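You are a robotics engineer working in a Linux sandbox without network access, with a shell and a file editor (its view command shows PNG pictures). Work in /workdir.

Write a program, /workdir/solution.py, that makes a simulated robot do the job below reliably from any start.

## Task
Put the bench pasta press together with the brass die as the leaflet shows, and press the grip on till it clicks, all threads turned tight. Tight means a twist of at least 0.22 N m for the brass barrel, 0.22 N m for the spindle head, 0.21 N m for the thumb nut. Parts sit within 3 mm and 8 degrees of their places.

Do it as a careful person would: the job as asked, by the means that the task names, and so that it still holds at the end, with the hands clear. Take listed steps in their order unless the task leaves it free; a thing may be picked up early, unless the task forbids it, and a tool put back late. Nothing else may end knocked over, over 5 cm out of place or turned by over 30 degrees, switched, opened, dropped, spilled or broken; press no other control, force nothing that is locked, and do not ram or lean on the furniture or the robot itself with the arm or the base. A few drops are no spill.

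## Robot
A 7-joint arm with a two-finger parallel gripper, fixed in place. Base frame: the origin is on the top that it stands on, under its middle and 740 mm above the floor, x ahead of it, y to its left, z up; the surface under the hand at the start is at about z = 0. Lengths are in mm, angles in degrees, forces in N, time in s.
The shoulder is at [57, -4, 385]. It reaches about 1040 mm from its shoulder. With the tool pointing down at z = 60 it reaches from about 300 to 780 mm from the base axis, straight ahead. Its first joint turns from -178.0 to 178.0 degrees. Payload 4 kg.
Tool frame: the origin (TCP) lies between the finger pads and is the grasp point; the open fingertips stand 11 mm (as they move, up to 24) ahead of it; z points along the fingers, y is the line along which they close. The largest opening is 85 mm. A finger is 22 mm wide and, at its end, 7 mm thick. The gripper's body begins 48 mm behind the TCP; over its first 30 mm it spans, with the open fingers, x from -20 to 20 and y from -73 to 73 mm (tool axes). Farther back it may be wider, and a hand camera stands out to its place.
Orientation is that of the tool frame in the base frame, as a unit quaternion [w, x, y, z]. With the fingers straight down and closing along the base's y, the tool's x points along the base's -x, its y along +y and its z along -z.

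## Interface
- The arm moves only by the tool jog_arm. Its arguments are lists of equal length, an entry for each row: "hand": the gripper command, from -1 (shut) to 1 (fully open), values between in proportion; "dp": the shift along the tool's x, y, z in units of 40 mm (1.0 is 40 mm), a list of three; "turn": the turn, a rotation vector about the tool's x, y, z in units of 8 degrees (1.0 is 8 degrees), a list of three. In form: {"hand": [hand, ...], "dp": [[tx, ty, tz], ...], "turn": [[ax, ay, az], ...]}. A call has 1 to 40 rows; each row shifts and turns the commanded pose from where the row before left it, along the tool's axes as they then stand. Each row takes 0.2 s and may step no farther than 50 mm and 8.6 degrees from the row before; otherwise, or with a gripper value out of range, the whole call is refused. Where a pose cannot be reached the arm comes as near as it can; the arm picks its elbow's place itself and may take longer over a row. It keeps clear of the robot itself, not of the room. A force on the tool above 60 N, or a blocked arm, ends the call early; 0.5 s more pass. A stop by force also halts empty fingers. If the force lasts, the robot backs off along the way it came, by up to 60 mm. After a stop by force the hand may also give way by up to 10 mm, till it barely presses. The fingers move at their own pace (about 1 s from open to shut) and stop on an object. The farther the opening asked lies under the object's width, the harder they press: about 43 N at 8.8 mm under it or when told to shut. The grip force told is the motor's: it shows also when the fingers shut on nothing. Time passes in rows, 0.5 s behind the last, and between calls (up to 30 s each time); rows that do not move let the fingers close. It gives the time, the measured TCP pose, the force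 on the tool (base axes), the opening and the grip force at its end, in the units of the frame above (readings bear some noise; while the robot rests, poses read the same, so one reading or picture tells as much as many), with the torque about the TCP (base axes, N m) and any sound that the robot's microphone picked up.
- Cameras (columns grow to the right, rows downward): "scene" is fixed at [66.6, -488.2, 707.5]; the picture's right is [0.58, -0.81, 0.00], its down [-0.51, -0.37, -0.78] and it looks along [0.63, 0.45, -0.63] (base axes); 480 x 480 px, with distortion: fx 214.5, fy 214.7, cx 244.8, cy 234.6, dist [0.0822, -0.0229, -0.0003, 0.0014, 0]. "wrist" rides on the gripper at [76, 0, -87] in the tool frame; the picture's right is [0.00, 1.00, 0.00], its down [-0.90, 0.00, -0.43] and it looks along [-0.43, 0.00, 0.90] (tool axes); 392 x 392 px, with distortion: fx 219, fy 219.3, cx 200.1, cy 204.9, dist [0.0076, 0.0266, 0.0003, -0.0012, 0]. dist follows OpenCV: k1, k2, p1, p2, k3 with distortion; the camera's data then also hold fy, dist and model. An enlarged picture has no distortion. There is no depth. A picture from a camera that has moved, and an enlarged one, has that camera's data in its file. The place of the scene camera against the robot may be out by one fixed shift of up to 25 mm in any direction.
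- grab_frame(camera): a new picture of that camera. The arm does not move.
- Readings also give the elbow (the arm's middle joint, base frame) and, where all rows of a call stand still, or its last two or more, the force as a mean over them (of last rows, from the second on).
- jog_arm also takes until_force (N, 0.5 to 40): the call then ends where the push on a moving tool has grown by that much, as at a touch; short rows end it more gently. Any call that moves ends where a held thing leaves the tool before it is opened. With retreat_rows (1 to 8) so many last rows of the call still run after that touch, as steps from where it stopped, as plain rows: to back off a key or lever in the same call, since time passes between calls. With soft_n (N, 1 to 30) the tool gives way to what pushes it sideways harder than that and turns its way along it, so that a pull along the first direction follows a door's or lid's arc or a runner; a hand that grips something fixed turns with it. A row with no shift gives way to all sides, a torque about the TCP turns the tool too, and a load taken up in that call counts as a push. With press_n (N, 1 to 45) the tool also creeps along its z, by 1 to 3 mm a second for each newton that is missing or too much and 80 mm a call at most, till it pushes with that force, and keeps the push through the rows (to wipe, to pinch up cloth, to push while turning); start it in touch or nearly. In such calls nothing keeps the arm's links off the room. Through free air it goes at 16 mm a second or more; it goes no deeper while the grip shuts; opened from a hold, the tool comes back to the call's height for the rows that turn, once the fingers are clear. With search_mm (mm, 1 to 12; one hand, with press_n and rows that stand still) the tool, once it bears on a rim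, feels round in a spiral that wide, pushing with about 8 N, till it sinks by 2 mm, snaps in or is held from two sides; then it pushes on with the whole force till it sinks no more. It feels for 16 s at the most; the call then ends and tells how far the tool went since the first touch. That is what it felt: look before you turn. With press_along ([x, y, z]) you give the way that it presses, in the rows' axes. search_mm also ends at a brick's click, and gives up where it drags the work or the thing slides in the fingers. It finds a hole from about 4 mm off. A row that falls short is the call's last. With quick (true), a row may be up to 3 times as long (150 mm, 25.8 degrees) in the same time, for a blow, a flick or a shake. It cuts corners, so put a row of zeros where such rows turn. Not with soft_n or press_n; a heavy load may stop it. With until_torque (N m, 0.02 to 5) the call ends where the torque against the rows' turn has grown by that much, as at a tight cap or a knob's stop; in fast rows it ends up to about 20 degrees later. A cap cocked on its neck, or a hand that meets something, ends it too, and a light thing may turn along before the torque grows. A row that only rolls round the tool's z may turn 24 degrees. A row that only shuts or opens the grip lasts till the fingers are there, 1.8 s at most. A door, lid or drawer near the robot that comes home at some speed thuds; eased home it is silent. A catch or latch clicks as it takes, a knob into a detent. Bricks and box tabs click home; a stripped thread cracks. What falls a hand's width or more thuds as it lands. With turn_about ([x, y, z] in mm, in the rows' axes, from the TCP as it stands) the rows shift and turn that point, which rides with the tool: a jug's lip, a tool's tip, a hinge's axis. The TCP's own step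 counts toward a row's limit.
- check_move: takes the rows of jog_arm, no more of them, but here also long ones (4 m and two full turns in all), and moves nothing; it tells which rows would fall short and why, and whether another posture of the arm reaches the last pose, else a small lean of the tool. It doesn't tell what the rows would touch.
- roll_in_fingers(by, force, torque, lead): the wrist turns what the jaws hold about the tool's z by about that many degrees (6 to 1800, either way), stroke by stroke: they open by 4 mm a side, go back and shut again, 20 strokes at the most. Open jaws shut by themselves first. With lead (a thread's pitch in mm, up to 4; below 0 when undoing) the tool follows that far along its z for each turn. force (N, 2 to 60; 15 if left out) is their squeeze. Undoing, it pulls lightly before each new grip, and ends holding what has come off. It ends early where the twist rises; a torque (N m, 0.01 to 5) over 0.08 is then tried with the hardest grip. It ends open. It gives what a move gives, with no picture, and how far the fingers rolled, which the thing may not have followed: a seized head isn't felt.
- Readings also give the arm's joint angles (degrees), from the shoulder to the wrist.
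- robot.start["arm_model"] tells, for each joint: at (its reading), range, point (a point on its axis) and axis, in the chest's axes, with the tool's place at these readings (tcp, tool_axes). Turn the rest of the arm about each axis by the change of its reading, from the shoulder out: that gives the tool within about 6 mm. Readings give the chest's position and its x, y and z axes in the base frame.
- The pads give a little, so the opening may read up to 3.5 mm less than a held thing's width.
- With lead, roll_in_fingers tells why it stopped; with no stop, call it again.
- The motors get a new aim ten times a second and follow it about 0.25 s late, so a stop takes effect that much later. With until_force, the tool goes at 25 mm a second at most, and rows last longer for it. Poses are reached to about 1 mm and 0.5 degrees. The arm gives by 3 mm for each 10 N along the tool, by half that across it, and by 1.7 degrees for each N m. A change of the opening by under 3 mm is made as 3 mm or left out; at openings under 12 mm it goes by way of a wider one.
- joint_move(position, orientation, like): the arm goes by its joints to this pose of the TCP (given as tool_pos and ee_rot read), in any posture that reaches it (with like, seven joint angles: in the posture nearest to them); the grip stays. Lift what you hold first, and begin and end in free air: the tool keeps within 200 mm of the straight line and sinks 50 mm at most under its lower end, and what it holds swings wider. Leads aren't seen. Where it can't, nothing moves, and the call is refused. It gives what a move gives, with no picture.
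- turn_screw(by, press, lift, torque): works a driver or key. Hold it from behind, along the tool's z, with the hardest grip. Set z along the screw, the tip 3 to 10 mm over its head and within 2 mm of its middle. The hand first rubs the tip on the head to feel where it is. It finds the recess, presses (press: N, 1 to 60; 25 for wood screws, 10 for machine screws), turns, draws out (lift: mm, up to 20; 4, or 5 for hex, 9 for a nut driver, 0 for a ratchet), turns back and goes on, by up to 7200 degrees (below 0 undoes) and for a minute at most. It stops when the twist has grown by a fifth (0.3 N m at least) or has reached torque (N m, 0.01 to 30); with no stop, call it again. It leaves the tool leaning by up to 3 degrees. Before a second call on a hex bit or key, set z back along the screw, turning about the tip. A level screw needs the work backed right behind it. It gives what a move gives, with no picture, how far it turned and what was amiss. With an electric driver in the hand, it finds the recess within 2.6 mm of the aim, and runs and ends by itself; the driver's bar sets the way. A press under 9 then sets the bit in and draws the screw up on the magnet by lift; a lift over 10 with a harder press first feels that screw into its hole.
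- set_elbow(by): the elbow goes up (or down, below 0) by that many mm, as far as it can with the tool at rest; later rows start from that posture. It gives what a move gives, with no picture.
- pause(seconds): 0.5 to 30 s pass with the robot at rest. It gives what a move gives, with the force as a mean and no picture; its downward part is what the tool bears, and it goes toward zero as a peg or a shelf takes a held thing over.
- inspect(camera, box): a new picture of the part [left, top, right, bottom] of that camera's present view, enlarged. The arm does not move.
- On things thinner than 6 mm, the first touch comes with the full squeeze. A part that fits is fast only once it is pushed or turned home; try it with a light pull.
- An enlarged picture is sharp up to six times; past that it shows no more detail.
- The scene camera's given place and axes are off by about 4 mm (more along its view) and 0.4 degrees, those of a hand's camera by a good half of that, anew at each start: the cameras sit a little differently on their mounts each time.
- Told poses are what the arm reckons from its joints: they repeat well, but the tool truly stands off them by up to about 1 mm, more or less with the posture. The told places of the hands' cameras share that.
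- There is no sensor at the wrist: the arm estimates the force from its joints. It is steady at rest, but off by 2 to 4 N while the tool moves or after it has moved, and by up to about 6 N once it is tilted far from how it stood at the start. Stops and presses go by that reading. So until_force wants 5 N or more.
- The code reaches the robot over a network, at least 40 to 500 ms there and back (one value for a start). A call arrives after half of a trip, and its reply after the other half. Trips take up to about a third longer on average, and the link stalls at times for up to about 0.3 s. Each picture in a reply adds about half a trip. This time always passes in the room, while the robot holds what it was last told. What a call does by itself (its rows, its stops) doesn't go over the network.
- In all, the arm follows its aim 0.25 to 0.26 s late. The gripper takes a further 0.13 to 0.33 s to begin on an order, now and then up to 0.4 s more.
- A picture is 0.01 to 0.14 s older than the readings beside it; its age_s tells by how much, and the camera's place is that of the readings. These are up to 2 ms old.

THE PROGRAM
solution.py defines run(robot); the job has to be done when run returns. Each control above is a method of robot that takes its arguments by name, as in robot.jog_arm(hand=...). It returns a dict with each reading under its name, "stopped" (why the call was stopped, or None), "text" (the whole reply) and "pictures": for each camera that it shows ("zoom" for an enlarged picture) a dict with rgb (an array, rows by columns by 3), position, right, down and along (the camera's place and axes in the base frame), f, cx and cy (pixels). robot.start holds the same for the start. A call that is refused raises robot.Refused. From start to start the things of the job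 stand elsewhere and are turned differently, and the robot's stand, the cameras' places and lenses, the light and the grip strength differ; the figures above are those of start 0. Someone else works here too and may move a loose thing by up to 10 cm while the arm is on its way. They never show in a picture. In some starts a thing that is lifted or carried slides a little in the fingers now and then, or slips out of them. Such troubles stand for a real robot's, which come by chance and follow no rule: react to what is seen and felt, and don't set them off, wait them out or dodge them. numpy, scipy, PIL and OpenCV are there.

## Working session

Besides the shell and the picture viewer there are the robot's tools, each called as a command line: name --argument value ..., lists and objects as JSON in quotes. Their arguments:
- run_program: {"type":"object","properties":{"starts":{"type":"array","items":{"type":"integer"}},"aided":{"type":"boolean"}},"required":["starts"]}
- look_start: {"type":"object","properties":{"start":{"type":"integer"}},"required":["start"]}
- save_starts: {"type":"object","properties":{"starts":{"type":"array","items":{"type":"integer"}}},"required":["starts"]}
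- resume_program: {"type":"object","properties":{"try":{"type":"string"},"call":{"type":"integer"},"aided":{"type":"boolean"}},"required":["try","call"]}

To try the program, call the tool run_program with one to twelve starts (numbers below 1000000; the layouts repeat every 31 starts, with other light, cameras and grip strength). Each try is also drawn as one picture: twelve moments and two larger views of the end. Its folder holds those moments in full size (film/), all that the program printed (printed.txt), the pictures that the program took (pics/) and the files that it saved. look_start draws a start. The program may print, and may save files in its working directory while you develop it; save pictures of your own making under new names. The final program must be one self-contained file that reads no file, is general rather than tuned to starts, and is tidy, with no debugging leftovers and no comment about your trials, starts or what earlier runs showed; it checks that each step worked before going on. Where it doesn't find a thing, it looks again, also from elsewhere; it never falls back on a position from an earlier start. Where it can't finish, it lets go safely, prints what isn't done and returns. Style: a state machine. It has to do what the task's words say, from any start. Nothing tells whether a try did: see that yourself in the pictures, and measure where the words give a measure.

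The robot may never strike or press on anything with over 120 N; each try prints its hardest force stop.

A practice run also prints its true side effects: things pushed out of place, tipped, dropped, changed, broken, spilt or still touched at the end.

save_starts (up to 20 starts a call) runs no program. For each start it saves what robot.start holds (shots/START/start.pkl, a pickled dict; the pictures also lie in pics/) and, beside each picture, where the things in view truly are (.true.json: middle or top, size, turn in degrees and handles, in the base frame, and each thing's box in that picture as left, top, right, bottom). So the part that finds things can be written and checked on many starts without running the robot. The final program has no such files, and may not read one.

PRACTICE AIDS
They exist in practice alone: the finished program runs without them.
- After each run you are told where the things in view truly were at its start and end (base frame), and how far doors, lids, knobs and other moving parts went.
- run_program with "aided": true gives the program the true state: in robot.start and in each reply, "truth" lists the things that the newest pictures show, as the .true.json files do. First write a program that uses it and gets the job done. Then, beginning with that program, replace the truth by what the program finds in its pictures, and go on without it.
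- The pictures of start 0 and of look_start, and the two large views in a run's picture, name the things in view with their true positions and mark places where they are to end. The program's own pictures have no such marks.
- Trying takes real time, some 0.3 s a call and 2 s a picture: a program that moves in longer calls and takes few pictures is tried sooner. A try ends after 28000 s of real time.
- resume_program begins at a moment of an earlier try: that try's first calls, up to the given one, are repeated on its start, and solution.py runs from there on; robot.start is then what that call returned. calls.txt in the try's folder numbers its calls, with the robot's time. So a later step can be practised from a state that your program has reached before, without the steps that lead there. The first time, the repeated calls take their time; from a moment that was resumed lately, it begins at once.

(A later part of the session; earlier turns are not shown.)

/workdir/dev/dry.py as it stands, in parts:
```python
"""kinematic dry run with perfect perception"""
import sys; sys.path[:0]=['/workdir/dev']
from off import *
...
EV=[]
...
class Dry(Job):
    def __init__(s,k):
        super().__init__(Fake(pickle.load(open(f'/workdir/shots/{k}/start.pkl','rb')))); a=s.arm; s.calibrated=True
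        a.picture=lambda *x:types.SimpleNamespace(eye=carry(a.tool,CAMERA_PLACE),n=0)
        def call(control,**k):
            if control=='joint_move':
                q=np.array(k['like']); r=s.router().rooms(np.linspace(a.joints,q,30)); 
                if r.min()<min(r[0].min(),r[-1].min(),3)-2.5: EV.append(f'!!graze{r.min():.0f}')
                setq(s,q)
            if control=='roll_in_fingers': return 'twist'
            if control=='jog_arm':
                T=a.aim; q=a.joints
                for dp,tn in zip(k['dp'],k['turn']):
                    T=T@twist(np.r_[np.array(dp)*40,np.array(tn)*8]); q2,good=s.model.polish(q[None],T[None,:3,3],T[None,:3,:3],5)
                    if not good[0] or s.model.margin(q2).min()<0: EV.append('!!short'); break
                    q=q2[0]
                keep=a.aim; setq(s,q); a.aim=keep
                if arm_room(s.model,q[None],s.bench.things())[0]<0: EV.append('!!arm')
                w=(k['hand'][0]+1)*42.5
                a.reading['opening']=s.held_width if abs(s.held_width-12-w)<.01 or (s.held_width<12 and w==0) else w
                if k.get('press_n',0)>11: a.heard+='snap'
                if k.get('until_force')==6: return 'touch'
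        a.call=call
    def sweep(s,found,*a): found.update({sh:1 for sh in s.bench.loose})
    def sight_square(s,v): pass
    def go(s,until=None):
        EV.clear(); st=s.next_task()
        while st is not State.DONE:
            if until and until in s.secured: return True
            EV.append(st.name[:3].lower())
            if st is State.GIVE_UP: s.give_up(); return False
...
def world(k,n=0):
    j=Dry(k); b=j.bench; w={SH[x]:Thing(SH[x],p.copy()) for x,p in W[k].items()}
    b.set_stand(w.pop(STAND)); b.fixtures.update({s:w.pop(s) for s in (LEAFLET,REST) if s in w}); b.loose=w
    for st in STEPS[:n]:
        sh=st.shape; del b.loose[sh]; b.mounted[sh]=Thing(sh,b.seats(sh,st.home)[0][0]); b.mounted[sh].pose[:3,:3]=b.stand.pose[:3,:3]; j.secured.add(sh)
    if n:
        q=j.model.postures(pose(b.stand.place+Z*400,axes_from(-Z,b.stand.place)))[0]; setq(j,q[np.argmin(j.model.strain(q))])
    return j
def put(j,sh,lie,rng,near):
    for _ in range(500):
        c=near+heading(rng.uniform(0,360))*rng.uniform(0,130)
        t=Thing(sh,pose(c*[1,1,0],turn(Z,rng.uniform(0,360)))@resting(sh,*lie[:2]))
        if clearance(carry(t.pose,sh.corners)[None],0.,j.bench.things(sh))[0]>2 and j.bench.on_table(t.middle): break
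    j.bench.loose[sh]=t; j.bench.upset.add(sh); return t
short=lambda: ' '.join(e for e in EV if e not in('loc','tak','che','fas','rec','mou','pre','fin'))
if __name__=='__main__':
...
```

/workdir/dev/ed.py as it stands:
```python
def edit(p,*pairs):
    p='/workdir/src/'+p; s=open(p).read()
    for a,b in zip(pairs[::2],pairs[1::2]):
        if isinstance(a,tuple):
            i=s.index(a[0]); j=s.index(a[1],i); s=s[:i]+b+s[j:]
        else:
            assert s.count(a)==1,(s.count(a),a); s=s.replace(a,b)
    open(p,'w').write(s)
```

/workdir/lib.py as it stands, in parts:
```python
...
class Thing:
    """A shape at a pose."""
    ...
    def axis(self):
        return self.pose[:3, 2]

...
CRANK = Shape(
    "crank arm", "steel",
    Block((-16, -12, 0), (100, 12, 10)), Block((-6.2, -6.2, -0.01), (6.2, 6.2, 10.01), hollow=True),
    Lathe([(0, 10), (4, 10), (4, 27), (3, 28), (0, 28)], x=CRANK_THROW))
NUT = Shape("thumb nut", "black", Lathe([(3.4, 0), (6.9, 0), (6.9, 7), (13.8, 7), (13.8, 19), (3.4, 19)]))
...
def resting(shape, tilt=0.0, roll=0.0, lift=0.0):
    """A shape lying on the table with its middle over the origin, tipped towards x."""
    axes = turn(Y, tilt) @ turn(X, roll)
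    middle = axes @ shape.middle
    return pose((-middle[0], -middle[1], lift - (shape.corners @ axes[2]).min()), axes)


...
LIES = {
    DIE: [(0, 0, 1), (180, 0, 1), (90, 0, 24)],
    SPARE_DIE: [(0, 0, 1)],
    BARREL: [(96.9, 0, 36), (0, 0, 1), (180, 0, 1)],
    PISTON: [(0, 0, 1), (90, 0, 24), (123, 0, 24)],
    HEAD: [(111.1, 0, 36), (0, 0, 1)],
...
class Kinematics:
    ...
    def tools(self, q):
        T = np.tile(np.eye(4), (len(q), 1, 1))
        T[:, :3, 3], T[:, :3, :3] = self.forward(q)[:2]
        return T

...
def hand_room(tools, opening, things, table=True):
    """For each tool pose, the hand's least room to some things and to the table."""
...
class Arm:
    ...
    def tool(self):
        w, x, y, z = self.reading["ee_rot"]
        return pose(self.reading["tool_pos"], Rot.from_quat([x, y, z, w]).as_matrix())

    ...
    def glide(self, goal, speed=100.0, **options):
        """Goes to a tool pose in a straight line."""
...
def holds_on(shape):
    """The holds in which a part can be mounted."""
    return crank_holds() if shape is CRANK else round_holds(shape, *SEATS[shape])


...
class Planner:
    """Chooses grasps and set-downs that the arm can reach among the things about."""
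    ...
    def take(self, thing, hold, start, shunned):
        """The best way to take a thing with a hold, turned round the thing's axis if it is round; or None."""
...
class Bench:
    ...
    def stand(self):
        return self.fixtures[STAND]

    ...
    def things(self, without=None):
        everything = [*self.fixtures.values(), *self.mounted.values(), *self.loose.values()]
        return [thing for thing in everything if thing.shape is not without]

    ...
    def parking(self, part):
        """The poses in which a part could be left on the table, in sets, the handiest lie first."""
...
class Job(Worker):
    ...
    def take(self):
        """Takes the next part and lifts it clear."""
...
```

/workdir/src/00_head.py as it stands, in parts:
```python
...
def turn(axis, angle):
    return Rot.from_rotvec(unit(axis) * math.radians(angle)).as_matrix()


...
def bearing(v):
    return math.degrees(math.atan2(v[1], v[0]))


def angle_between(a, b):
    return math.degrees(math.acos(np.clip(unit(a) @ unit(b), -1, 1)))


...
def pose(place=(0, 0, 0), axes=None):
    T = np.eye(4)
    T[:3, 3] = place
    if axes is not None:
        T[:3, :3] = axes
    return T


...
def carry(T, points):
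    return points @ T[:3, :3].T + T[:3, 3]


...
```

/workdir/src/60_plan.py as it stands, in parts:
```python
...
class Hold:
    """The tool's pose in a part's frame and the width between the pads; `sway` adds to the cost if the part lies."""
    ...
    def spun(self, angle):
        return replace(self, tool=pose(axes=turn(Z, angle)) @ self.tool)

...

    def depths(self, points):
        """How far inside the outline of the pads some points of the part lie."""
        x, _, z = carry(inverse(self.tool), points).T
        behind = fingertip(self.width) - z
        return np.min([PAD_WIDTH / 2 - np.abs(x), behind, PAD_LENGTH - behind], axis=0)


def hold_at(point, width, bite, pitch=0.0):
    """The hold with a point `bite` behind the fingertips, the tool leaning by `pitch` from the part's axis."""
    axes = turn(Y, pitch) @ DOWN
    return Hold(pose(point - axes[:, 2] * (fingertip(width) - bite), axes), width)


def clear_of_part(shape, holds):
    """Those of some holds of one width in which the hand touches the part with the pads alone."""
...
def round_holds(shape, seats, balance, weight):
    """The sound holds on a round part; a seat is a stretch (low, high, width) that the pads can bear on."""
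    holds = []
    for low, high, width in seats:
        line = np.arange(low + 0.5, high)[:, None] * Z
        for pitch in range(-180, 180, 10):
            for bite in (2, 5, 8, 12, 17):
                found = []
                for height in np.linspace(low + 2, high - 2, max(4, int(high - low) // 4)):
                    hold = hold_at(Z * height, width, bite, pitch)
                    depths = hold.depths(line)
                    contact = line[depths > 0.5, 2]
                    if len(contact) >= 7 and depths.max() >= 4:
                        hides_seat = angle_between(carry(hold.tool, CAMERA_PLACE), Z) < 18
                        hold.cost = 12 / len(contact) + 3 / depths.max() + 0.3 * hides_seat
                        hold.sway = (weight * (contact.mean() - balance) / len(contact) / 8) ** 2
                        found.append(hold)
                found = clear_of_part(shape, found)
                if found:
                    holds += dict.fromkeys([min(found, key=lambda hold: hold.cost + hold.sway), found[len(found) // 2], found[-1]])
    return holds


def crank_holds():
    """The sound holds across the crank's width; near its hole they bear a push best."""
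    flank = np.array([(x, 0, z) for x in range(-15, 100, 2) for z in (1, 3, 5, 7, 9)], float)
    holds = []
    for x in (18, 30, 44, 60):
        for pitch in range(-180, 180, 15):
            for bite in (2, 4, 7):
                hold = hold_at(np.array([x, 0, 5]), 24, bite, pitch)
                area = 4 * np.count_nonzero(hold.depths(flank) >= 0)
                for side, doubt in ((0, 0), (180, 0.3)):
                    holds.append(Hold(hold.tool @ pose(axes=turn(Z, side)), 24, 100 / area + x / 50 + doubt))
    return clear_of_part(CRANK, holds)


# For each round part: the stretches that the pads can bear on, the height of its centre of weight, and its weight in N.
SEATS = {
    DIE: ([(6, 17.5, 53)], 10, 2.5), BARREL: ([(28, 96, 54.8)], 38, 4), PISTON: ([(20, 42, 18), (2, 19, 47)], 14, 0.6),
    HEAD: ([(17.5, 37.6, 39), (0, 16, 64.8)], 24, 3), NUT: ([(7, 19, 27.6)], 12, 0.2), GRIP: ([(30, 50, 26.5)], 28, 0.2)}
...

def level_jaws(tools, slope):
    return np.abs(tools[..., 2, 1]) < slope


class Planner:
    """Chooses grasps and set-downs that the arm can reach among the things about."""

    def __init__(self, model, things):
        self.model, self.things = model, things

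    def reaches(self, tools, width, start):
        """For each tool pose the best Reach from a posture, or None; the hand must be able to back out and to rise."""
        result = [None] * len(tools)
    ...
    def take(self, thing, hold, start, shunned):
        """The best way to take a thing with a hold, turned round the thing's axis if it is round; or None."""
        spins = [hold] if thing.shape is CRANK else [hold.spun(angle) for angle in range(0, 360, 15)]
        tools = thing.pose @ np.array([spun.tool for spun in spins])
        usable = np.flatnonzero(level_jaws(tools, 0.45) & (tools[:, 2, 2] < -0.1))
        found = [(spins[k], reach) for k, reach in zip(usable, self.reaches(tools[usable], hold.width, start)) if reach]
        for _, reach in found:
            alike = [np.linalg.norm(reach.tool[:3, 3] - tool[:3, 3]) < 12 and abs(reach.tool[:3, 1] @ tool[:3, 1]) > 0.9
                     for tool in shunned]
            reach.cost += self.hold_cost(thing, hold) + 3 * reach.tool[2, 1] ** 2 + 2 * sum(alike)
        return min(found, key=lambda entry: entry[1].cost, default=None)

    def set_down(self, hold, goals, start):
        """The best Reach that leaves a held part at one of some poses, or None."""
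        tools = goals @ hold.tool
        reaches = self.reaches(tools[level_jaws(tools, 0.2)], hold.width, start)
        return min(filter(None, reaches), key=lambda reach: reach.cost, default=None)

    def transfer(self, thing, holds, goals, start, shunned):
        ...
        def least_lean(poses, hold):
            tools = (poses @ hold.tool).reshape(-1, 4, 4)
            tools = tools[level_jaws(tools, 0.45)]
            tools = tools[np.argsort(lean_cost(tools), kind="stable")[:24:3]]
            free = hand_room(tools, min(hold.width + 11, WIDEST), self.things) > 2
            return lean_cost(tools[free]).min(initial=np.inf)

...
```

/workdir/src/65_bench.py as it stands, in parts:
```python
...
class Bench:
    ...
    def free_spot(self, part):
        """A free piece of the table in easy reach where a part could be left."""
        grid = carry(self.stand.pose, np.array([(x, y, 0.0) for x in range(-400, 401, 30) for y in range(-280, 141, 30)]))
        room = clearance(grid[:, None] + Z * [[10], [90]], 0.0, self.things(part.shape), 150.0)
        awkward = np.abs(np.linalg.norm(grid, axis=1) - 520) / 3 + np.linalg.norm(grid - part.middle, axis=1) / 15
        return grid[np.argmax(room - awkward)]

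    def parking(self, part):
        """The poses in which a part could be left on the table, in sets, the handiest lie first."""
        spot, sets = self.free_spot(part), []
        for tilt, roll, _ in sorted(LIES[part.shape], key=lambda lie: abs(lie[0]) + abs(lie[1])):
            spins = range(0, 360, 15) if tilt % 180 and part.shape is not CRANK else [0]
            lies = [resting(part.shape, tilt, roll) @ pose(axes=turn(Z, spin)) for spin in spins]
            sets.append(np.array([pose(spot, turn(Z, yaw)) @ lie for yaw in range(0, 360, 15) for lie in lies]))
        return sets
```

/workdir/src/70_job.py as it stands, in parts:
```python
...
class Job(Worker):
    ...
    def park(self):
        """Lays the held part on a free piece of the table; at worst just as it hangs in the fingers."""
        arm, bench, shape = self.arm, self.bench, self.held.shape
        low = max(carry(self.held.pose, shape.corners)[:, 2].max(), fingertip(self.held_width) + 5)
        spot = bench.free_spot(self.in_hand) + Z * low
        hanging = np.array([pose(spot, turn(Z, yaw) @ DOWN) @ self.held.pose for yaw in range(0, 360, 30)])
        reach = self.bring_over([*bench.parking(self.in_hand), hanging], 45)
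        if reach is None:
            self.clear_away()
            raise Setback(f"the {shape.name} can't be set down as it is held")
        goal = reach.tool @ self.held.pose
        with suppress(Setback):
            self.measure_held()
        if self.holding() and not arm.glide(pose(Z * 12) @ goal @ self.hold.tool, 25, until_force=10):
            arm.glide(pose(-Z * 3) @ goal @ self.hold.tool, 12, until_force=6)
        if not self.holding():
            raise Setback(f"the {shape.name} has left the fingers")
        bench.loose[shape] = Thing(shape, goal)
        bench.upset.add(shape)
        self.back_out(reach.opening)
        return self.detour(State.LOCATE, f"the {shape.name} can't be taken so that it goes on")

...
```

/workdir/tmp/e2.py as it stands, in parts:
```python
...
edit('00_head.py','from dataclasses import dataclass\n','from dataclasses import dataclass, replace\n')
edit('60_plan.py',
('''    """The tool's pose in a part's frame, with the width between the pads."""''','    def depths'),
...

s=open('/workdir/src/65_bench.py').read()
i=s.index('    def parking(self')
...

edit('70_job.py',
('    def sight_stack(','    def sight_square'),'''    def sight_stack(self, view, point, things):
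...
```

```bash
cd /workdir; cat > tmp/e3.py <<'EOF'
import sys; sys.path.insert(0,'/workdir/dev')
from ed import edit
edit('60_plan.py',
'for height in np.linspace(low + 2, high - 2, max(4, int(high - low) // 4)):','for height in np.arange(low - 6, high + 7, 2.5):',
('''                found = clear_of_part(shape, found)''','    return holds\n\n\ndef crank_holds'),'''                found = clear_of_part(shape, [hold for hold in found if hold.sway < 5])
                if found:
                    holds += dict.fromkeys([min(found, key=lambda hold: hold.cost + hold.sway),
                                            found[0], found[len(found) // 2], found[-1]])
''',
('def crank_holds','# For each round part'),'''def crank_holds():
    """The sound holds across the crank's width, which bear a push best near its hole, and those across its thickness."""
    flank = np.array([(x, 0, z) for x in range(-15, 100, 2) for z in (1, 3, 5, 7, 9)], float)
    holds = []
    for x in (18, 30, 44, 60, 74):
        for pitch in range(-180, 180, 15):
            for bite in (2, 4, 7):
                hold = hold_at(np.array([x, 0, 5]), 24, bite, pitch)
                area = 4 * np.count_nonzero(hold.depths(flank) >= 0)
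                for side, doubt in ((0, 0), (180, 0.3)):
                    holds.append(Hold(hold.tool @ pose(axes=turn(Z, side)), 24, 100 / area + x / 50 + doubt))
    on_faces = [Hold(pose((x, 0, 5), turn(X, roll)) @ hold_at(Z * 0, 10, 2, pitch).spun(side).tool, 10, 1 + x / 50)
                for x in (44, 56, 68) for roll in (-90, 90) for pitch in (0, -20, 20, -40, 40) for side in (0, 180)]
    return clear_of_part(CRANK, holds) + clear_of_part(CRANK, on_faces)


''',
'''        reaches = self.reaches(tools[level_jaws(tools, 0.2)], hold.width, start)''','''        reaches = self.reaches(tools[hold.level(tools, 0.2)], hold.width, start)''',
'usable = np.flatnonzero(level_jaws(tools, 0.45) &','usable = np.flatnonzero(hold.level(tools, 0.45) &',
'tools = tools[level_jaws(tools, 0.45)]','tools = tools[hold.level(tools, 0.45)]',
('def level_jaws','class Planner'),'',
'''    def depths(self''','''    def level(self, tools, slope):
        """At which tool poses the jaws are level enough to take or leave the part; those on its faces may stand in any way."""
        return (np.abs(tools[:, 2, 1]) < slope) | (abs(self.tool[2, 1]) > 0.9)

    def depths(self''')
edit('65_bench.py',
('''        """The poses in which a part could be left on the table''','''            spins = range'''),'''        """The poses in which a part could be left on the table, in sets, the handiest first.

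        The crank may also be left on a slant, from which it sinks flat.
        """
        spot, sets = self.free_spot(part), []
        lies = [lie[:2] for lie in LIES[part.shape]]
        if part.shape is CRANK:
            lies += [(tilt, 0) for tilt in (30, -30, 50, -50, 65, -65)] + [(0, 55), (0, -55)]
        for tilt, roll in sorted(lies, key=lambda lie: abs(lie[0]) + 1.3 * abs(lie[1])):
''',
'''            lies = [resting(part.shape, tilt, roll) @ pose(axes=turn(Z, spin)) for spin in spins]
            sets.append(np.array([pose(spot, turn(Z, yaw)) @ lie for yaw in range(0, 360, 15) for lie in lies]))''',
'''            rests = [resting(part.shape, tilt, roll) @ pose(axes=turn(Z, spin)) for spin in spins]
            sets.append(np.array([pose(spot, turn(Z, yaw)) @ rest for yaw in range(0, 360, 15) for rest in rests]))''')
import re
s=open('/workdir/dev/dry.py').read()
s=s.replace("    def sight_square(s,v): pass\n","""    def sight_square(s,v): pass
    def park(s):
        sh=s.held.shape; r=super().park(); t=s.bench.loose[sh]
        if sh is CRANK and t.axis[2]>.3: s.bench.loose[sh]=Thing(sh,pose(t.middle*[1,1,0],turn(Z,bearing(t.pose[:3,0])))@resting(sh))
        EV.append('>%d'%angle_between(t.axis,Z)); return r
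""").replace("short=lambda: ' '.join(e for e in EV if e not in('loc','tak','che','fas','rec','mou','pre','fin'))","short=lambda: ' '.join(k for k,_ in __import__('itertools').groupby(e for e in EV if e not in('loc','tak','che','fas','rec','mou','pre','fin','par')))").replace("self.calibrated=True","self.calibrated=True").replace("s.calibrated=True\n","s.calibrated=True; s.PATIENCE=5\n")
open('/workdir/dev/dry.py','w').write(s)
EOF
python tmp/e3.py; dev/build.sh; export OMP_NUM_THREADS=1 OPENBLAS_NUM_THREADS=1; ( (timeout 280 python dev/dry.py die 0 4; timeout 280 python dev/dry.py nut 0 3) > tmp/a0.txt 2>&1 & (timeout 330 python dev/dry.py crank 1 4; timeout 200 python dev/dry.py grip 1 3) > tmp/a1.txt 2>&1; wait); cat tmp/a0.txt tmp/a1.txt | cut -c1-200
```

```text
brass die (0, 0) 19 [-282.   72.] OK [M1.9/10/10] 3
brass die (0, 0) 10 [  46. -110.] OK [M2.1/10/10] 3
brass die (0, 0) 26 [  39. -133.] OK [M1.7/10/10] 2
brass die (0, 0) 15 [-38. -10.] OK [M3.3/30/30] 4
brass die (180, 0) 6 [-277.  211.] OK [P2.9/40/140] >89 [M3.4/0/90] 7
brass die (180, 0) 0 [ -3. -50.] OK [P2.8/60/120] >89 [M2.7/50/40] 8
brass die (180, 0) 18 [  81. -171.] OK [P2.4/40/140] >90 [M2.8/40/50] 8
brass die (180, 0) 26 [-40.  -6.] FAIL !the brass die can't be reached giv 43
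brass die (90, 0) 15 [-43.  -6.] OK [M4.1/25/70] 4
brass die (90, 0) 20 [-73.  25.] OK [M3.0/50/40] 4
brass die (90, 0) 15 [-63.  -6.] OK [M4.3/18/80] 4
brass die (90, 0) 6 [-10.  17.] FAIL !the brass die can't be reached giv 35
thumb nut (0, 0) 19 [97. -6.] OK [M1.9/20/20] 3
thumb nut (0, 0) 10 [  46. -110.] OK [M1.7/0/0] 3
thumb nut (0, 0) 26 [114. -12.] OK [M1.9/20/20] 3
thumb nut (180, 0) 15 [ 333. -168.] OK [P2.1/0/180] >180 [M7.0/60/120] 10
thumb nut (180, 0) 18 [ -50. -101.] FAIL [P2.1/0/180] >180 [P2.0/0/180] >180 [P2.0/0/180] >180 [P2.0/0/180] >180 [P2.0/0/180] >180 [P2.0/0/180] >180 giv 44
thumb nut (180, 0) 15 [ 204. -118.] FAIL !the thumb nut can't be reached giv 50
thumb nut (90, 0) 0 [ 28. -19.] FAIL !the thumb nut can't be reached giv 51
thumb nut (90, 0) 2 [-33. -78.] OK [M3.0/18/80] 4
thumb nut (90, 0) 11 [ 26. -55.] OK [P5.7/60/150] >89 [M2.8/30/60] 10
thumb nut (45, 0) 6 [453.  83.] OK [M2.0/25/20] 2
thumb nut (45, 0) 4 [ -9. -43.] FAIL !the thumb nut can't be reached giv 52
thumb nut (45, 0) 5 [ 90. -59.] OK [M2.2/11/40] 2
crank arm (0, 0) 8 [163. 138.] OK [M1.7/0/0] 2
crank arm (0, 0) 8 [  1. -70.] FAIL !the crank arm can't be reached giv 72
crank arm (0, 0) 7 [87. -3.] OK [M1.5/0/0] 2
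crank arm (0, 0) 18 [-124.   14.] OK [M1.3/0/0] 2
crank arm (0, 90) 4 [-38. 155.] OK [P3.4/20/90] >50 [M1.7/0/0] 7
crank arm (0, 90) 9 [-28. -19.] FAIL !the crank arm can't be reached giv 71
crank arm (0, 90) 9 [296. -69.] OK [P3.3/40/90] >29 [M1.5/0/0] 6
crank arm (0, 90) 8 [97. 54.] OK [P2.9/40/90] >29 [M1.8/0/0] 6
crank arm (0, -90) 19 [195.  30.] OK [M3.5/0/90] 2
crank arm (0, -90) 19 [-57. -74.] OK [M3.8/20/90] 3
crank arm (0, -90) 26 [348. -75.] OK [M3.6/0/90] 2
crank arm (0, -90) 4 [110. -35.] OK [M3.5/20/90] 2
crank arm (-10, 180) 4 [ 20. 242.] FAIL !the crank arm can't be reached giv 71
crank arm (-10, 180) 4 [  2. -49.] OK [P3.1/65/105] >50 [M1.7/0/0] 8
crank arm (-10, 180) 8 [161. 103.] OK [P3.9/20/150] >65 [M1.7/0/0] 10
wooden grip (86, 0) 8 [ 153. -257.] OK [M1.7/26/60] 2
wooden grip (86, 0) 8 [  1. -70.] OK [M4.2/24/110] 2
wooden grip (86, 0) 7 [218.  50.] OK [M2.3/6/80] 2
wooden grip (0, 0) 18 [ 309. -243.] OK [M1.3/0/0] 2
wooden grip (0, 0) 0 [80. 50.] OK [M1.1/10/10] 2
wooden grip (0, 0) 15 [309.  53.] OK [M1.1/10/10] 2
wooden grip (180, 0) 7 [162. 107.] OK [M5.1/70/110] 2
wooden grip (180, 0) 8 [-91. -77.] OK [M5.3/70/110] 3
wooden grip (180, 0) 15 [305.  35.] OK [M5.2/70/110] 2
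```

```bash
cd /workdir; cat > tmp/n.py <<'EOF'
import sys; sys.path[:0]=['/workdir/dev']
from dry import *
j=world(18,5); rng=np.random.default_rng(0); t=put(j,NUT,(180,0),rng,carry(j.bench.stand.pose,np.array([-150,-150,0.])))
P=Planner(j.model,j.bench.things(NUT))
for h in holds_on(NUT):
    p=round(math.degrees(math.atan2(h.tool[0,2],-h.tool[2,2])))
    if 110<=abs(p)<=150:
        r=hand_room(t.pose@h.tool,h.width+11,[])[0]
        g=j.bench.parking(t)[2]@h.tool; g=g[h.level(g,.2)&(g[:,2,2]<0)]
        if r>2.5: print(p,h.tool[:3,3],round(h.cost,1),'pick room',round(r,1),'side room',hand_room(g,h.width+11,[]).max().round(1), bool(P.take(t,h,j.arm.joints,[])))
EOF
python tmp/n.py
```

```text
150 [-9.3  0.  -7.7] 2.2 pick room 3.7 side room -18.9 False
150 [-7.8  0.  -7.6] 1.9 pick room 3.6 side room -20.4 False
150 [-5.8  0.  -9.1] 2.2 pick room 5.2 side room -22.4 True
140 [-12.    0.   -5.8] 2.2 pick room 2.7 side room 5.1 False
140 [-10.1   0.   -6. ] 1.8 pick room 2.9 side room 3.2 False
140 [-7.5  0.  -8. ] 1.8 pick room 4.8 side room 0.6 True
130 [-12.    0.   -6.6] 2.1 pick room 4.9 side room 3.7 True
130 [-9.   0.  -6.5] 2.0 pick room 4.8 side room 0.6 True
120 [-16.2   0.   -3.3] 2.2 pick room 3.6 side room 7.0 False
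120 [-13.6   0.   -4.3] 1.8 pick room 4.6 side room 4.4 True
120 [-10.1   0.   -2.3] 1.7 pick room 2.6 side room 1.0 False
-130 [12.   0.  -6.6] 2.1 pick room 4.9 side room 3.7 True
-130 [ 9.   0.  -6.5] 2.0 pick room 4.8 side room 0.6 True
-140 [12.   0.  -5.8] 2.2 pick room 2.7 side room 5.1 False
-140 [10.1  0.  -6. ] 1.8 pick room 2.9 side room 3.2 False
-140 [ 7.5  0.  -8. ] 1.8 pick room 4.8 side room 0.6 True
-150 [ 9.3  0.  -7.7] 2.2 pick room 3.7 side room 4.4 False
-150 [ 7.8  0.  -7.6] 1.9 pick room 3.6 side room 2.9 False
-150 [ 5.8  0.  -9.1] 2.2 pick room 5.2 side room 0.9 True
```

```bash
cd /workdir; cat > tmp/e4.py <<'EOF'
import sys; sys.path.insert(0,'/workdir/dev')
from ed import edit
edit('65_bench.py','rests = [resting(part.shape, tilt, roll) @','rests = [resting(part.shape, tilt, roll, 2.5) @')
edit('70_job.py','arm.glide(pose(-Z * 3) @ goal @ self.hold.tool, 12, until_force=6)','arm.glide(pose(-Z * 4.5) @ goal @ self.hold.tool, 12, until_force=6)',
'bench.loose[shape] = Thing(shape, goal)','bench.loose[shape] = Thing(shape, pose(-Z * 2.5) @ goal)')
EOF
python tmp/e4.py; dev/build.sh; export OMP_NUM_THREADS=1 OPENBLAS_NUM_THREADS=1; ( (timeout 500 python dev/dry.py nut 0 4) > tmp/a0.txt 2>&1 & (timeout 500 python dev/dry.py nut 5 4) > tmp/a1.txt 2>&1; wait); cat tmp/a0.txt tmp/a1.txt | cut -c1-200 | grep -v '(0, 0).*OK'
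```

```text
thumb nut (180, 0) 18 [  52. -159.] OK [P2.7/50/130] >90 [M2.7/30/60] 10
thumb nut (180, 0) 15 [-37. -33.] OK [P3.7/60/120] >89 [M2.5/30/60] 10
thumb nut (180, 0) 18 [134.  19.] OK [P2.6/60/120] >89 [M2.4/60/30] 10
thumb nut (180, 0) 26 [-13.  11.] FAIL !the thumb nut can't be reached giv 49
thumb nut (90, 0) 19 [74. 47.] OK [M2.8/40/50] 4
thumb nut (90, 0) 8 [ 43. -19.] FAIL !the thumb nut can't be reached giv 45
thumb nut (90, 0) 4 [-100. -111.] OK [M3.6/10/100] 4
thumb nut (90, 0) 5 [ 23. -19.] FAIL !the thumb nut can't be reached giv 43
thumb nut (45, 0) 0 [256. -36.] OK [M2.2/21/40] 3
thumb nut (45, 0) 1 [ 5. -5.] FAIL !the thumb nut can't be reached giv 48
thumb nut (45, 0) 9 [-139.  -12.] OK [M1.6/35/10] 3
thumb nut (45, 0) 2 [50. 17.] FAIL !the thumb nut can't be reached giv 48
thumb nut (180, 0) 10 [ 227. -148.] OK [P2.7/50/130] >89 [M2.2/30/60] 10
thumb nut (180, 0) 8 [ -49. -102.] OK [P2.9/50/130] >89 [M3.3/10/80] 11
thumb nut (180, 0) 9 [-39. -45.] OK [P3.2/60/120] >89 [M2.7/10/80] 10
thumb nut (180, 0) 20 [-18.   7.] FAIL !the thumb nut can't be reached giv 53
thumb nut (90, 0) 9 [-31. -72.] OK [M5.2/30/120] 4
thumb nut (90, 0) 7 [-1. -1.] FAIL !the thumb nut can't be reached giv 42
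thumb nut (90, 0) 19 [125. -51.] FAIL !the thumb nut can't be reached giv 45
thumb nut (90, 0) 1 [-99.  71.] OK [M2.9/18/80] 5
thumb nut (45, 0) 11 [172. -37.] OK [M2.2/25/20] 3
thumb nut (45, 0) 4 [-25. -15.] OK [M4.6/64/20] 3
thumb nut (45, 0) 11 [162. -62.] OK [M1.9/5/40] 3
thumb nut (45, 0) 1 [  8. -24.] OK [P4.1/65/110] >45 [M2.1/15/60] 8
```

run_program --starts '[43,44,45,46,47,48,50,51,52,53,54,55]'

```text
start 43: the program ran to its end; ended at 1114 s after 403 calls; force stops 0; side effects: none; picture: runs/033_start43/film.png
truly, at the start (base frame, mm): brass die middle [608.0, 339.0, 9.0], turned -7.0 degrees; piston middle [789.0, 383.0, 21.0], turned 60.0 degrees; crank arm middle [394.0, -158.0, 14.0], turned -57.0 degrees; brass barrel middle [700.0, 259.0, 33.0], turned 57.0 degrees; spindle head middle [453.0, -20.0, 19.0], turned 75.0 degrees; thumb nut middle [607.0, 201.0, 10.0], turned -77.0 degrees; wooden grip middle [421.0, 269.0, 13.0], turned 75.0 degrees; crank rest middle [370.0, 66.0, 6.0], turned -135.0 degrees
truly, at the end (base frame, mm): crank arm middle [542.0, 120.0, 258.0], turned -138.0 degrees; brass barrel middle [573.0, 148.0, 138.0], turned -75.0 degrees; spindle head middle [573.0, 148.0, 220.0], turned -137.0 degrees; thumb nut middle [573.0, 148.0, 264.0], turned -74.0 degrees; wooden grip middle [508.0, 89.0, 280.0], turned 120.0 degrees; crank rest middle [370.0, 66.0, 6.0], turned -135.0 degrees
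The press is together: its threads are tight and the grip has clicked on.

start 44: the program ran to its end; ended at 1134 s after 430 calls; force stops 0; side effects: none; picture: runs/033_start44/film.png
truly, at the start (base frame, mm): brass die middle [340.0, 154.0, 9.0], turned 4.0 degrees; piston middle [220.0, 204.0, 21.0], turned 0.0 degrees; crank arm middle [624.0, 235.0, 14.0], turned 166.0 degrees; brass barrel middle [317.0, 6.0, 33.0], turned 68.0 degrees; spindle head middle [679.0, 358.0, 19.0], turned -154.0 degrees; thumb nut middle [499.0, 161.0, 10.0], turned 174.0 degrees; wooden grip middle [761.0, 161.0, 13.0], turned 89.0 degrees; crank rest middle [592.0, 115.0, 6.0], turned 0.0 degrees; leaflet middle [394.0, 507.0, 133.0], turned 2.0 degrees
truly, at the end (base frame, mm): crank arm middle [430.0, 212.0, 258.0], turned 16.0 degrees; brass barrel middle [390.0, 200.0, 138.0], turned 120.0 degrees; spindle head middle [390.0, 200.0, 220.0], turned 106.0 degrees; thumb nut middle [390.0, 200.0, 264.0], turned 173.0 degrees; wooden grip middle [474.0, 224.0, 280.0], turned 106.0 degrees; leaflet middle [394.0, 507.0, 133.0], turned 2.0 degrees
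The press is together: its threads are tight and the grip has clicked on.

start 45: the program ran to its end; ended at 748 s after 341 calls; force stops 0; side effects: none; picture: runs/033_start45/film.png
truly, at the start (base frame, mm): brass die middle [93.0, 331.0, 9.0], turned -113.0 degrees; piston middle [-109.0, 458.0, 21.0], turned -127.0 degrees; crank arm middle [243.0, 435.0, 14.0], turned 47.0 degrees; brass barrel middle [-43.0, 366.0, 33.0], turned 167.0 degrees; spindle head middle [115.0, 490.0, 19.0], turned 86.0 degrees; thumb nut middle [336.0, 610.0, 10.0], turned 26.0 degrees; wooden grip middle [409.0, 719.0, 13.0], turned -171.0 degrees; crank rest middle [266.0, 571.0, 6.0], turned 45.0 degrees
truly, at the end (base frame, mm): piston middle [64.0, 488.0, 133.0], turned -159.0 degrees; crank arm middle [243.0, 435.0, 14.0], turned 47.0 degrees; brass barrel middle [63.0, 488.0, 138.0], turned 0.0 degrees; spindle head middle [115.0, 490.0, 19.0], turned 86.0 degrees; thumb nut middle [336.0, 610.0, 10.0], turned 26.0 degrees; wooden grip middle [409.0, 719.0, 13.0], turned -171.0 degrees; crank rest middle [266.0, 571.0, 6.0], turned 45.0 degrees; leaflet middle [-103.0, 723.0, 133.0], turned 44.0 degrees; blue die middle [-64.0, 233.0, 9.0], turned 45.0 degrees
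500 185 TAKE the spindle head can't be reached
518 194 TAKE the spindle head can't be reached
535 203 TAKE the spindle head can't be reached
552 212 TAKE the spindle head can't be reached
569 221 TAKE the spindle head can't be reached
586 230 TAKE the spindle head can't be reached
603 239 TAKE the spindle head can't be reached
620 248 TAKE the spindle head can't be reached
637 257 TAKE the spindle head can't be reached
654 266 TAKE the spindle head can't be reached
671 275 TAKE the spindle head can't be reached
688 284 TAKE the spindle head can't be reached
705 293 TAKE the spindle head can't be reached
722 302 TAKE the spindle head can't be reached
739 311 TAKE the spindle head can't be reached
Not done: spindle head, crank arm, thumb nut, wooden grip; the spindle head can't be reached.

start 46: the program ran to its end; ended at 1067 s after 366 calls; force stops 0; side effects: none; picture: runs/033_start46/film.png
truly, at the start (base frame, mm): brass die middle [304.0, 312.0, 9.0], turned -45.0 degrees; piston middle [18.0, 436.0, 21.0], turned -11.0 degrees; crank arm middle [333.0, 185.0, 14.0], turned -172.0 degrees; brass barrel middle [171.0, 398.0, 33.0], turned 144.0 degrees; spindle head middle [536.0, 291.0, 19.0], turned -59.0 degrees; thumb nut middle [610.0, 129.0, 10.0], turned 171.0 degrees; wooden grip middle [702.0, 331.0, 13.0], turned -154.0 degrees; leaflet middle [295.0, 596.0, 133.0], turned -5.0 degrees; blue die middle [120.0, 210.0, 9.0], turned 0.0 degrees; crank rest middle [592.0, 215.0, 6.0], turned 0.0 degrees
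truly, at the end (base frame, mm): crank arm middle [432.0, 300.0, 258.0], turned 0.0 degrees; brass barrel middle [390.0, 300.0, 138.0], turned -48.0 degrees; spindle head middle [390.0, 300.0, 220.0], turned -90.0 degrees; thumb nut middle [390.0, 300.0, 264.0], turned -152.0 degrees; wooden grip middle [478.0, 300.0, 280.0], turned -71.0 degrees; crank rest middle [592.0, 215.0, 6.0], turned 0.0 degrees
The press is together: its threads are tight and the grip has clicked on.

start 47: the program ran to its end; ended at 1171 s after 424 calls; force stops 0; side effects: none; picture: runs/033_start47/film.png
truly, at the start (base frame, mm): brass die middle [303.0, 49.0, 9.0], turned 124.0 degrees; piston middle [193.0, 328.0, 21.0], turned -47.0 degrees; crank arm middle [480.0, 175.0, 14.0], turned 107.0 degrees; brass barrel middle [257.0, 174.0, 33.0], turned -12.0 degrees; spindle head middle [659.0, 260.0, 19.0], turned 5.0 degrees; thumb nut middle [650.0, -33.0, 10.0], turned -155.0 degrees; wooden grip middle [484.0, 350.0, 13.0], turned 71.0 degrees; leaflet middle [333.0, 510.0, 133.0], turned 2.0 degrees
truly, at the end (base frame, mm): crank arm middle [422.0, 173.0, 258.0], turned -40.0 degrees; brass barrel middle [390.0, 200.0, 138.0], turned 176.0 degrees; spindle head middle [390.0, 200.0, 220.0], turned 50.0 degrees; thumb nut middle [390.0, 200.0, 264.0], turned -154.0 degrees; wooden grip middle [457.0, 143.0, 280.0], turned 120.0 degrees; crank rest middle [592.0, 115.0, 6.0], turned 0.0 degrees
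146 79 MOUNT the arm was stopped on its way: the held thing left the tool; the commanded pose is now the measured one
The press is together: its threads are tight and the grip has clicked on.

start 48: the program ran to its end; ended at 1295 s after 450 calls; force stops 0; side effects: none; picture: runs/033_start48/film.png
truly, at the start (base frame, mm): brass die middle [312.0, 124.0, 9.0], turned 124.0 degrees; piston middle [343.0, -31.0, 21.0], turned -152.0 degrees; crank arm middle [496.0, -176.0, 14.0], turned -122.0 degrees; brass barrel middle [256.0, -75.0, 33.0], turned 125.0 degrees; spindle head middle [661.0, -274.0, 19.0], turned 37.0 degrees; thumb nut middle [543.0, -219.0, 10.0], turned 140.0 degrees; wooden grip middle [367.0, -358.0, 13.0], turned -63.0 degrees; leaflet middle [630.0, -8.0, 133.0], turned -50.0 degrees
truly, at the end (base frame, mm): crank arm middle [447.0, -164.0, 258.0], turned -45.0 degrees; brass barrel middle [417.0, -134.0, 138.0], turned 64.0 degrees; spindle head middle [417.0, -134.0, 220.0], turned -135.0 degrees; thumb nut middle [417.0, -134.0, 264.0], turned 157.0 degrees; wooden grip middle [480.0, -196.0, 280.0], turned -149.0 degrees; leaflet middle [630.0, -8.0, 133.0], turned -50.0 degrees; crank rest middle [500.0, -337.0, 6.0], turned -45.0 degrees
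107 44 TAKE the fingers did not get hold of the brass die
The press is together: its threads are tight and the grip has clicked on.

start 50: the program ran to its end; ended at 1334 s after 492 calls; force stops 0; side effects: none; picture: runs/033_start50/film.png
truly, at the start (base frame, mm): brass die middle [108.0, 317.0, 9.0], turned -95.0 degrees; piston middle [344.0, 159.0, 21.0], turned 115.0 degrees; crank arm middle [619.0, 274.0, 14.0], turned -90.0 degrees; brass barrel middle [222.0, 265.0, 33.0], turned 16.0 degrees; spindle head middle [556.0, 343.0, 19.0], turned 77.0 degrees; thumb nut middle [487.0, 239.0, 10.0], turned -166.0 degrees; wooden grip middle [494.0, 163.0, 13.0], turned 150.0 degrees; crank rest middle [592.0, 165.0, 6.0], turned 0.0 degrees; leaflet middle [346.0, 548.0, 133.0], turned -5.0 degrees
truly, at the end (base frame, mm): crank arm middle [432.0, 250.0, 258.0], turned -1.0 degrees; brass barrel middle [390.0, 250.0, 138.0], turned 88.0 degrees; spindle head middle [390.0, 250.0, 220.0], turned -90.0 degrees; thumb nut middle [390.0, 250.0, 264.0], turned 178.0 degrees; wooden grip middle [478.0, 249.0, 280.0], turned 138.0 degrees; crank rest middle [592.0, 165.0, 6.0], turned 0.0 degrees
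137 71 TAKE the brass barrel has left the fingers
748 288 TAKE the crank arm has left the fingers
809 322 TAKE the crank arm has left the fingers
The press is together: its threads are tight and the grip has clicked on.

start 51: the program ran to its end; ended at 1170 s after 394 calls; force stops 0; side effects: none; picture: runs/033_start51/film.png
truly, at the start (base frame, mm): brass die middle [385.0, -47.0, 9.0], turned -157.0 degrees; piston middle [320.0, 234.0, 21.0], turned 6.0 degrees; crank arm middle [528.0, 2.0, 14.0], turned 111.0 degrees; brass barrel middle [120.0, 293.0, 33.0], turned 145.0 degrees; spindle head middle [665.0, -75.0, 19.0], turned -105.0 degrees; thumb nut middle [534.0, -102.0, 10.0], turned -50.0 degrees; wooden grip middle [622.0, -315.0, 13.0], turned 17.0 degrees; leaflet middle [550.0, 225.0, 133.0], turned -45.0 degrees
truly, at the end (base frame, mm): crank arm middle [367.0, -29.0, 258.0], turned -60.0 degrees; brass barrel middle [346.0, 7.0, 138.0], turned -59.0 degrees; spindle head middle [346.0, 7.0, 220.0], turned 30.0 degrees; thumb nut middle [346.0, 7.0, 264.0], turned -90.0 degrees; wooden grip middle [390.0, -69.0, 280.0], turned 75.0 degrees; crank rest middle [429.0, -196.0, 6.0], turned -45.0 degrees
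719 265 TAKE the fingers did not get hold of the thumb nut
The press is together: its threads are tight and the grip has clicked on.

start 52: the program ran to its end; ended at 1037 s after 376 calls; force stops 0; side effects: none; picture: runs/033_start52/film.png
truly, at the start (base frame, mm): brass die middle [393.0, -65.0, 9.0], turned 158.0 degrees; piston middle [430.0, 101.0, 21.0], turned 45.0 degrees; crank arm middle [685.0, -413.0, 14.0], turned -149.0 degrees; brass barrel middle [224.0, -146.0, 33.0], turned -143.0 degrees; spindle head middle [565.0, -107.0, 19.0], turned 58.0 degrees; thumb nut middle [663.0, -312.0, 10.0], turned 43.0 degrees; wooden grip middle [459.0, -309.0, 13.0], turned 91.0 degrees; crank rest middle [571.0, -267.0, 6.0], turned -45.0 degrees
truly, at the end (base frame, mm): crank arm middle [671.0, -467.0, 14.0], turned -146.0 degrees; thumb nut middle [663.0, -312.0, 10.0], turned 43.0 degrees; wooden grip middle [459.0, -309.0, 13.0], turned 91.0 degrees
672 262 TAKE the fingers did not get hold of the crank arm
684 271 TAKE the crank arm can't be reached
709 279 TAKE the crank arm can't be reached
735 287 TAKE the crank arm can't be reached
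761 295 TAKE the crank arm can't be reached
787 303 TAKE the crank arm can't be reached
813 311 TAKE the crank arm can't be reached
840 319 TAKE the crank arm can't be reached
866 327 TAKE the crank arm can't be reached
892 335 TAKE the crank arm can't be reached
917 343 TAKE the crank arm can't be reached
943 351 TAKE the crank arm can't be reached
968 359 TAKE the crank arm can't be reached
994 367 TAKE the crank arm can't be reached
1020 375 TAKE the crank arm can't be reached
Not done: crank arm, thumb nut, wooden grip; the crank arm can't be reached.

start 53: the program ran to its end; ended at 692 s after 250 calls; force stops 0; side effects: none; picture: runs/033_start53/film.png
truly, at the start (base frame, mm): brass die middle [548.0, 106.0, 9.0], turned -90.0 degrees; piston middle [-13.0, 477.0, 21.0], turned 144.0 degrees; crank arm middle [554.0, 396.0, 14.0], turned 46.0 degrees; brass barrel middle [387.0, 157.0, 33.0], turned 2.0 degrees; spindle head middle [344.0, 270.0, 19.0], turned -77.0 degrees; thumb nut middle [434.0, 258.0, 10.0], turned 22.0 degrees; wooden grip middle [501.0, 233.0, 13.0], turned -68.0 degrees; crank rest middle [592.0, 215.0, 6.0], turned 0.0 degrees; leaflet middle [310.0, 590.0, 133.0], turned -3.0 degrees
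truly, at the end (base frame, mm): crank arm middle [554.0, 396.0, 14.0], turned 46.0 degrees; brass barrel middle [390.0, 300.0, 138.0], turned 136.0 degrees; spindle head middle [344.0, 270.0, 19.0], turned -77.0 degrees; thumb nut middle [434.0, 258.0, 10.0], turned 22.0 degrees; wooden grip middle [501.0, 233.0, 13.0], turned -68.0 degrees; leaflet middle [310.0, 590.0, 133.0], turned -3.0 degrees; blue die middle [120.0, 210.0, 9.0], turned 0.0 degrees; crank rest middle [592.0, 215.0, 6.0], turned 0.0 degrees
437 151 TAKE the spindle head can't be reached
455 158 TAKE the spindle head can't be reached
473 165 TAKE the spindle head can't be reached
490 172 TAKE the spindle head can't be reached
508 179 TAKE the spindle head can't be reached
526 186 TAKE the spindle head can't be reached
543 193 TAKE the spindle head can't be reached
561 200 TAKE the spindle head can't be reached
578 207 TAKE the spindle head can't be reached
595 214 TAKE the spindle head can't be reached
613 221 TAKE the spindle head can't be reached
630 228 TAKE the spindle head can't be reached
648 235 TAKE the spindle head can't be reached
665 242 TAKE the spindle head can't be reached
683 249 TAKE the spindle head can't be reached
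Not done: spindle head, crank arm, thumb nut, wooden grip; the spindle head can't be reached.

start 54: the program ran to its end; ended at 1178 s after 408 calls; force stops 0; side effects: none; picture: runs/033_start54/film.png
truly, at the start (base frame, mm): brass die middle [301.0, 169.0, 9.0], turned 127.0 degrees; piston middle [332.0, -209.0, 21.0], turned -99.0 degrees; crank arm middle [423.0, -149.0, 14.0], turned 41.0 degrees; brass barrel middle [385.0, 12.0, 33.0], turned 105.0 degrees; spindle head middle [553.0, -389.0, 19.0], turned 59.0 degrees; thumb nut middle [421.0, -240.0, 10.0], turned -145.0 degrees; wooden grip middle [648.0, -323.0, 13.0], turned 161.0 degrees; leaflet middle [606.0, 174.0, 133.0], turned -36.0 degrees
truly, at the end (base frame, mm): crank arm middle [517.0, -94.0, 258.0], turned -46.0 degrees; brass barrel middle [488.0, -64.0, 138.0], turned -103.0 degrees; spindle head middle [488.0, -64.0, 220.0], turned -135.0 degrees; thumb nut middle [488.0, -64.0, 264.0], turned -127.0 degrees; wooden grip middle [549.0, -127.0, 280.0], turned -119.0 degrees; crank rest middle [571.0, -266.0, 6.0], turned -45.0 degrees
The press is together: its threads are tight and the grip has clicked on.

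start 55: the program ran to its end; ended at 610 s after 210 calls; force stops 0; side effects: none; picture: runs/033_start55/film.png
truly, at the start (base frame, mm): brass die middle [271.0, -138.0, 9.0], turned 131.0 degrees; piston middle [229.0, 180.0, 21.0], turned -62.0 degrees; crank arm middle [566.0, -37.0, 14.0], turned -134.0 degrees; brass barrel middle [423.0, 93.0, 33.0], turned -99.0 degrees; spindle head middle [386.0, -68.0, 19.0], turned 131.0 degrees; thumb nut middle [583.0, -297.0, 10.0], turned 82.0 degrees; wooden grip middle [561.0, -403.0, 13.0], turned 148.0 degrees; crank rest middle [535.0, -231.0, 6.0], turned -45.0 degrees
truly, at the end (base frame, mm): brass die middle [453.0, -28.0, 103.0], turned 166.0 degrees; piston middle [229.0, 180.0, 21.0], turned -62.0 degrees; crank arm middle [566.0, -37.0, 14.0], turned -134.0 degrees; brass barrel middle [173.0, 469.0, 33.0], turned -28.0 degrees; spindle head middle [386.0, -68.0, 19.0], turned 131.0 degrees; thumb nut middle [583.0, -297.0, 10.0], turned 82.0 degrees; wooden grip middle [561.0, -403.0, 13.0], turned 148.0 degrees; blue die middle [198.0, 99.0, 9.0], turned -45.0 degrees
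160 79 MOUNT the arm was stopped on its way: the held thing left the tool; the commanded pose is now the measured one
217 105 TAKE the brass barrel can't be reached
246 113 TAKE the brass barrel can't be reached
276 121 TAKE the brass barrel can't be reached
305 129 TAKE the brass barrel can't be reached
335 137 TAKE the brass barrel can't be reached
365 145 TAKE the brass barrel can't be reached
395 153 TAKE the brass barrel can't be reached
424 161 TAKE the brass barrel can't be reached
454 169 TAKE the brass barrel can't be reached
484 177 TAKE the brass barrel can't be reached
514 185 TAKE the brass barrel can't be reached
543 193 TAKE the brass barrel can't be reached
573 201 TAKE the brass barrel can't be reached
603 209 TAKE the brass barrel can't be reached
Not done: brass barrel, piston, spindle head, crank arm, thumb nut, wooden grip; the brass barrel can't be reached.
```

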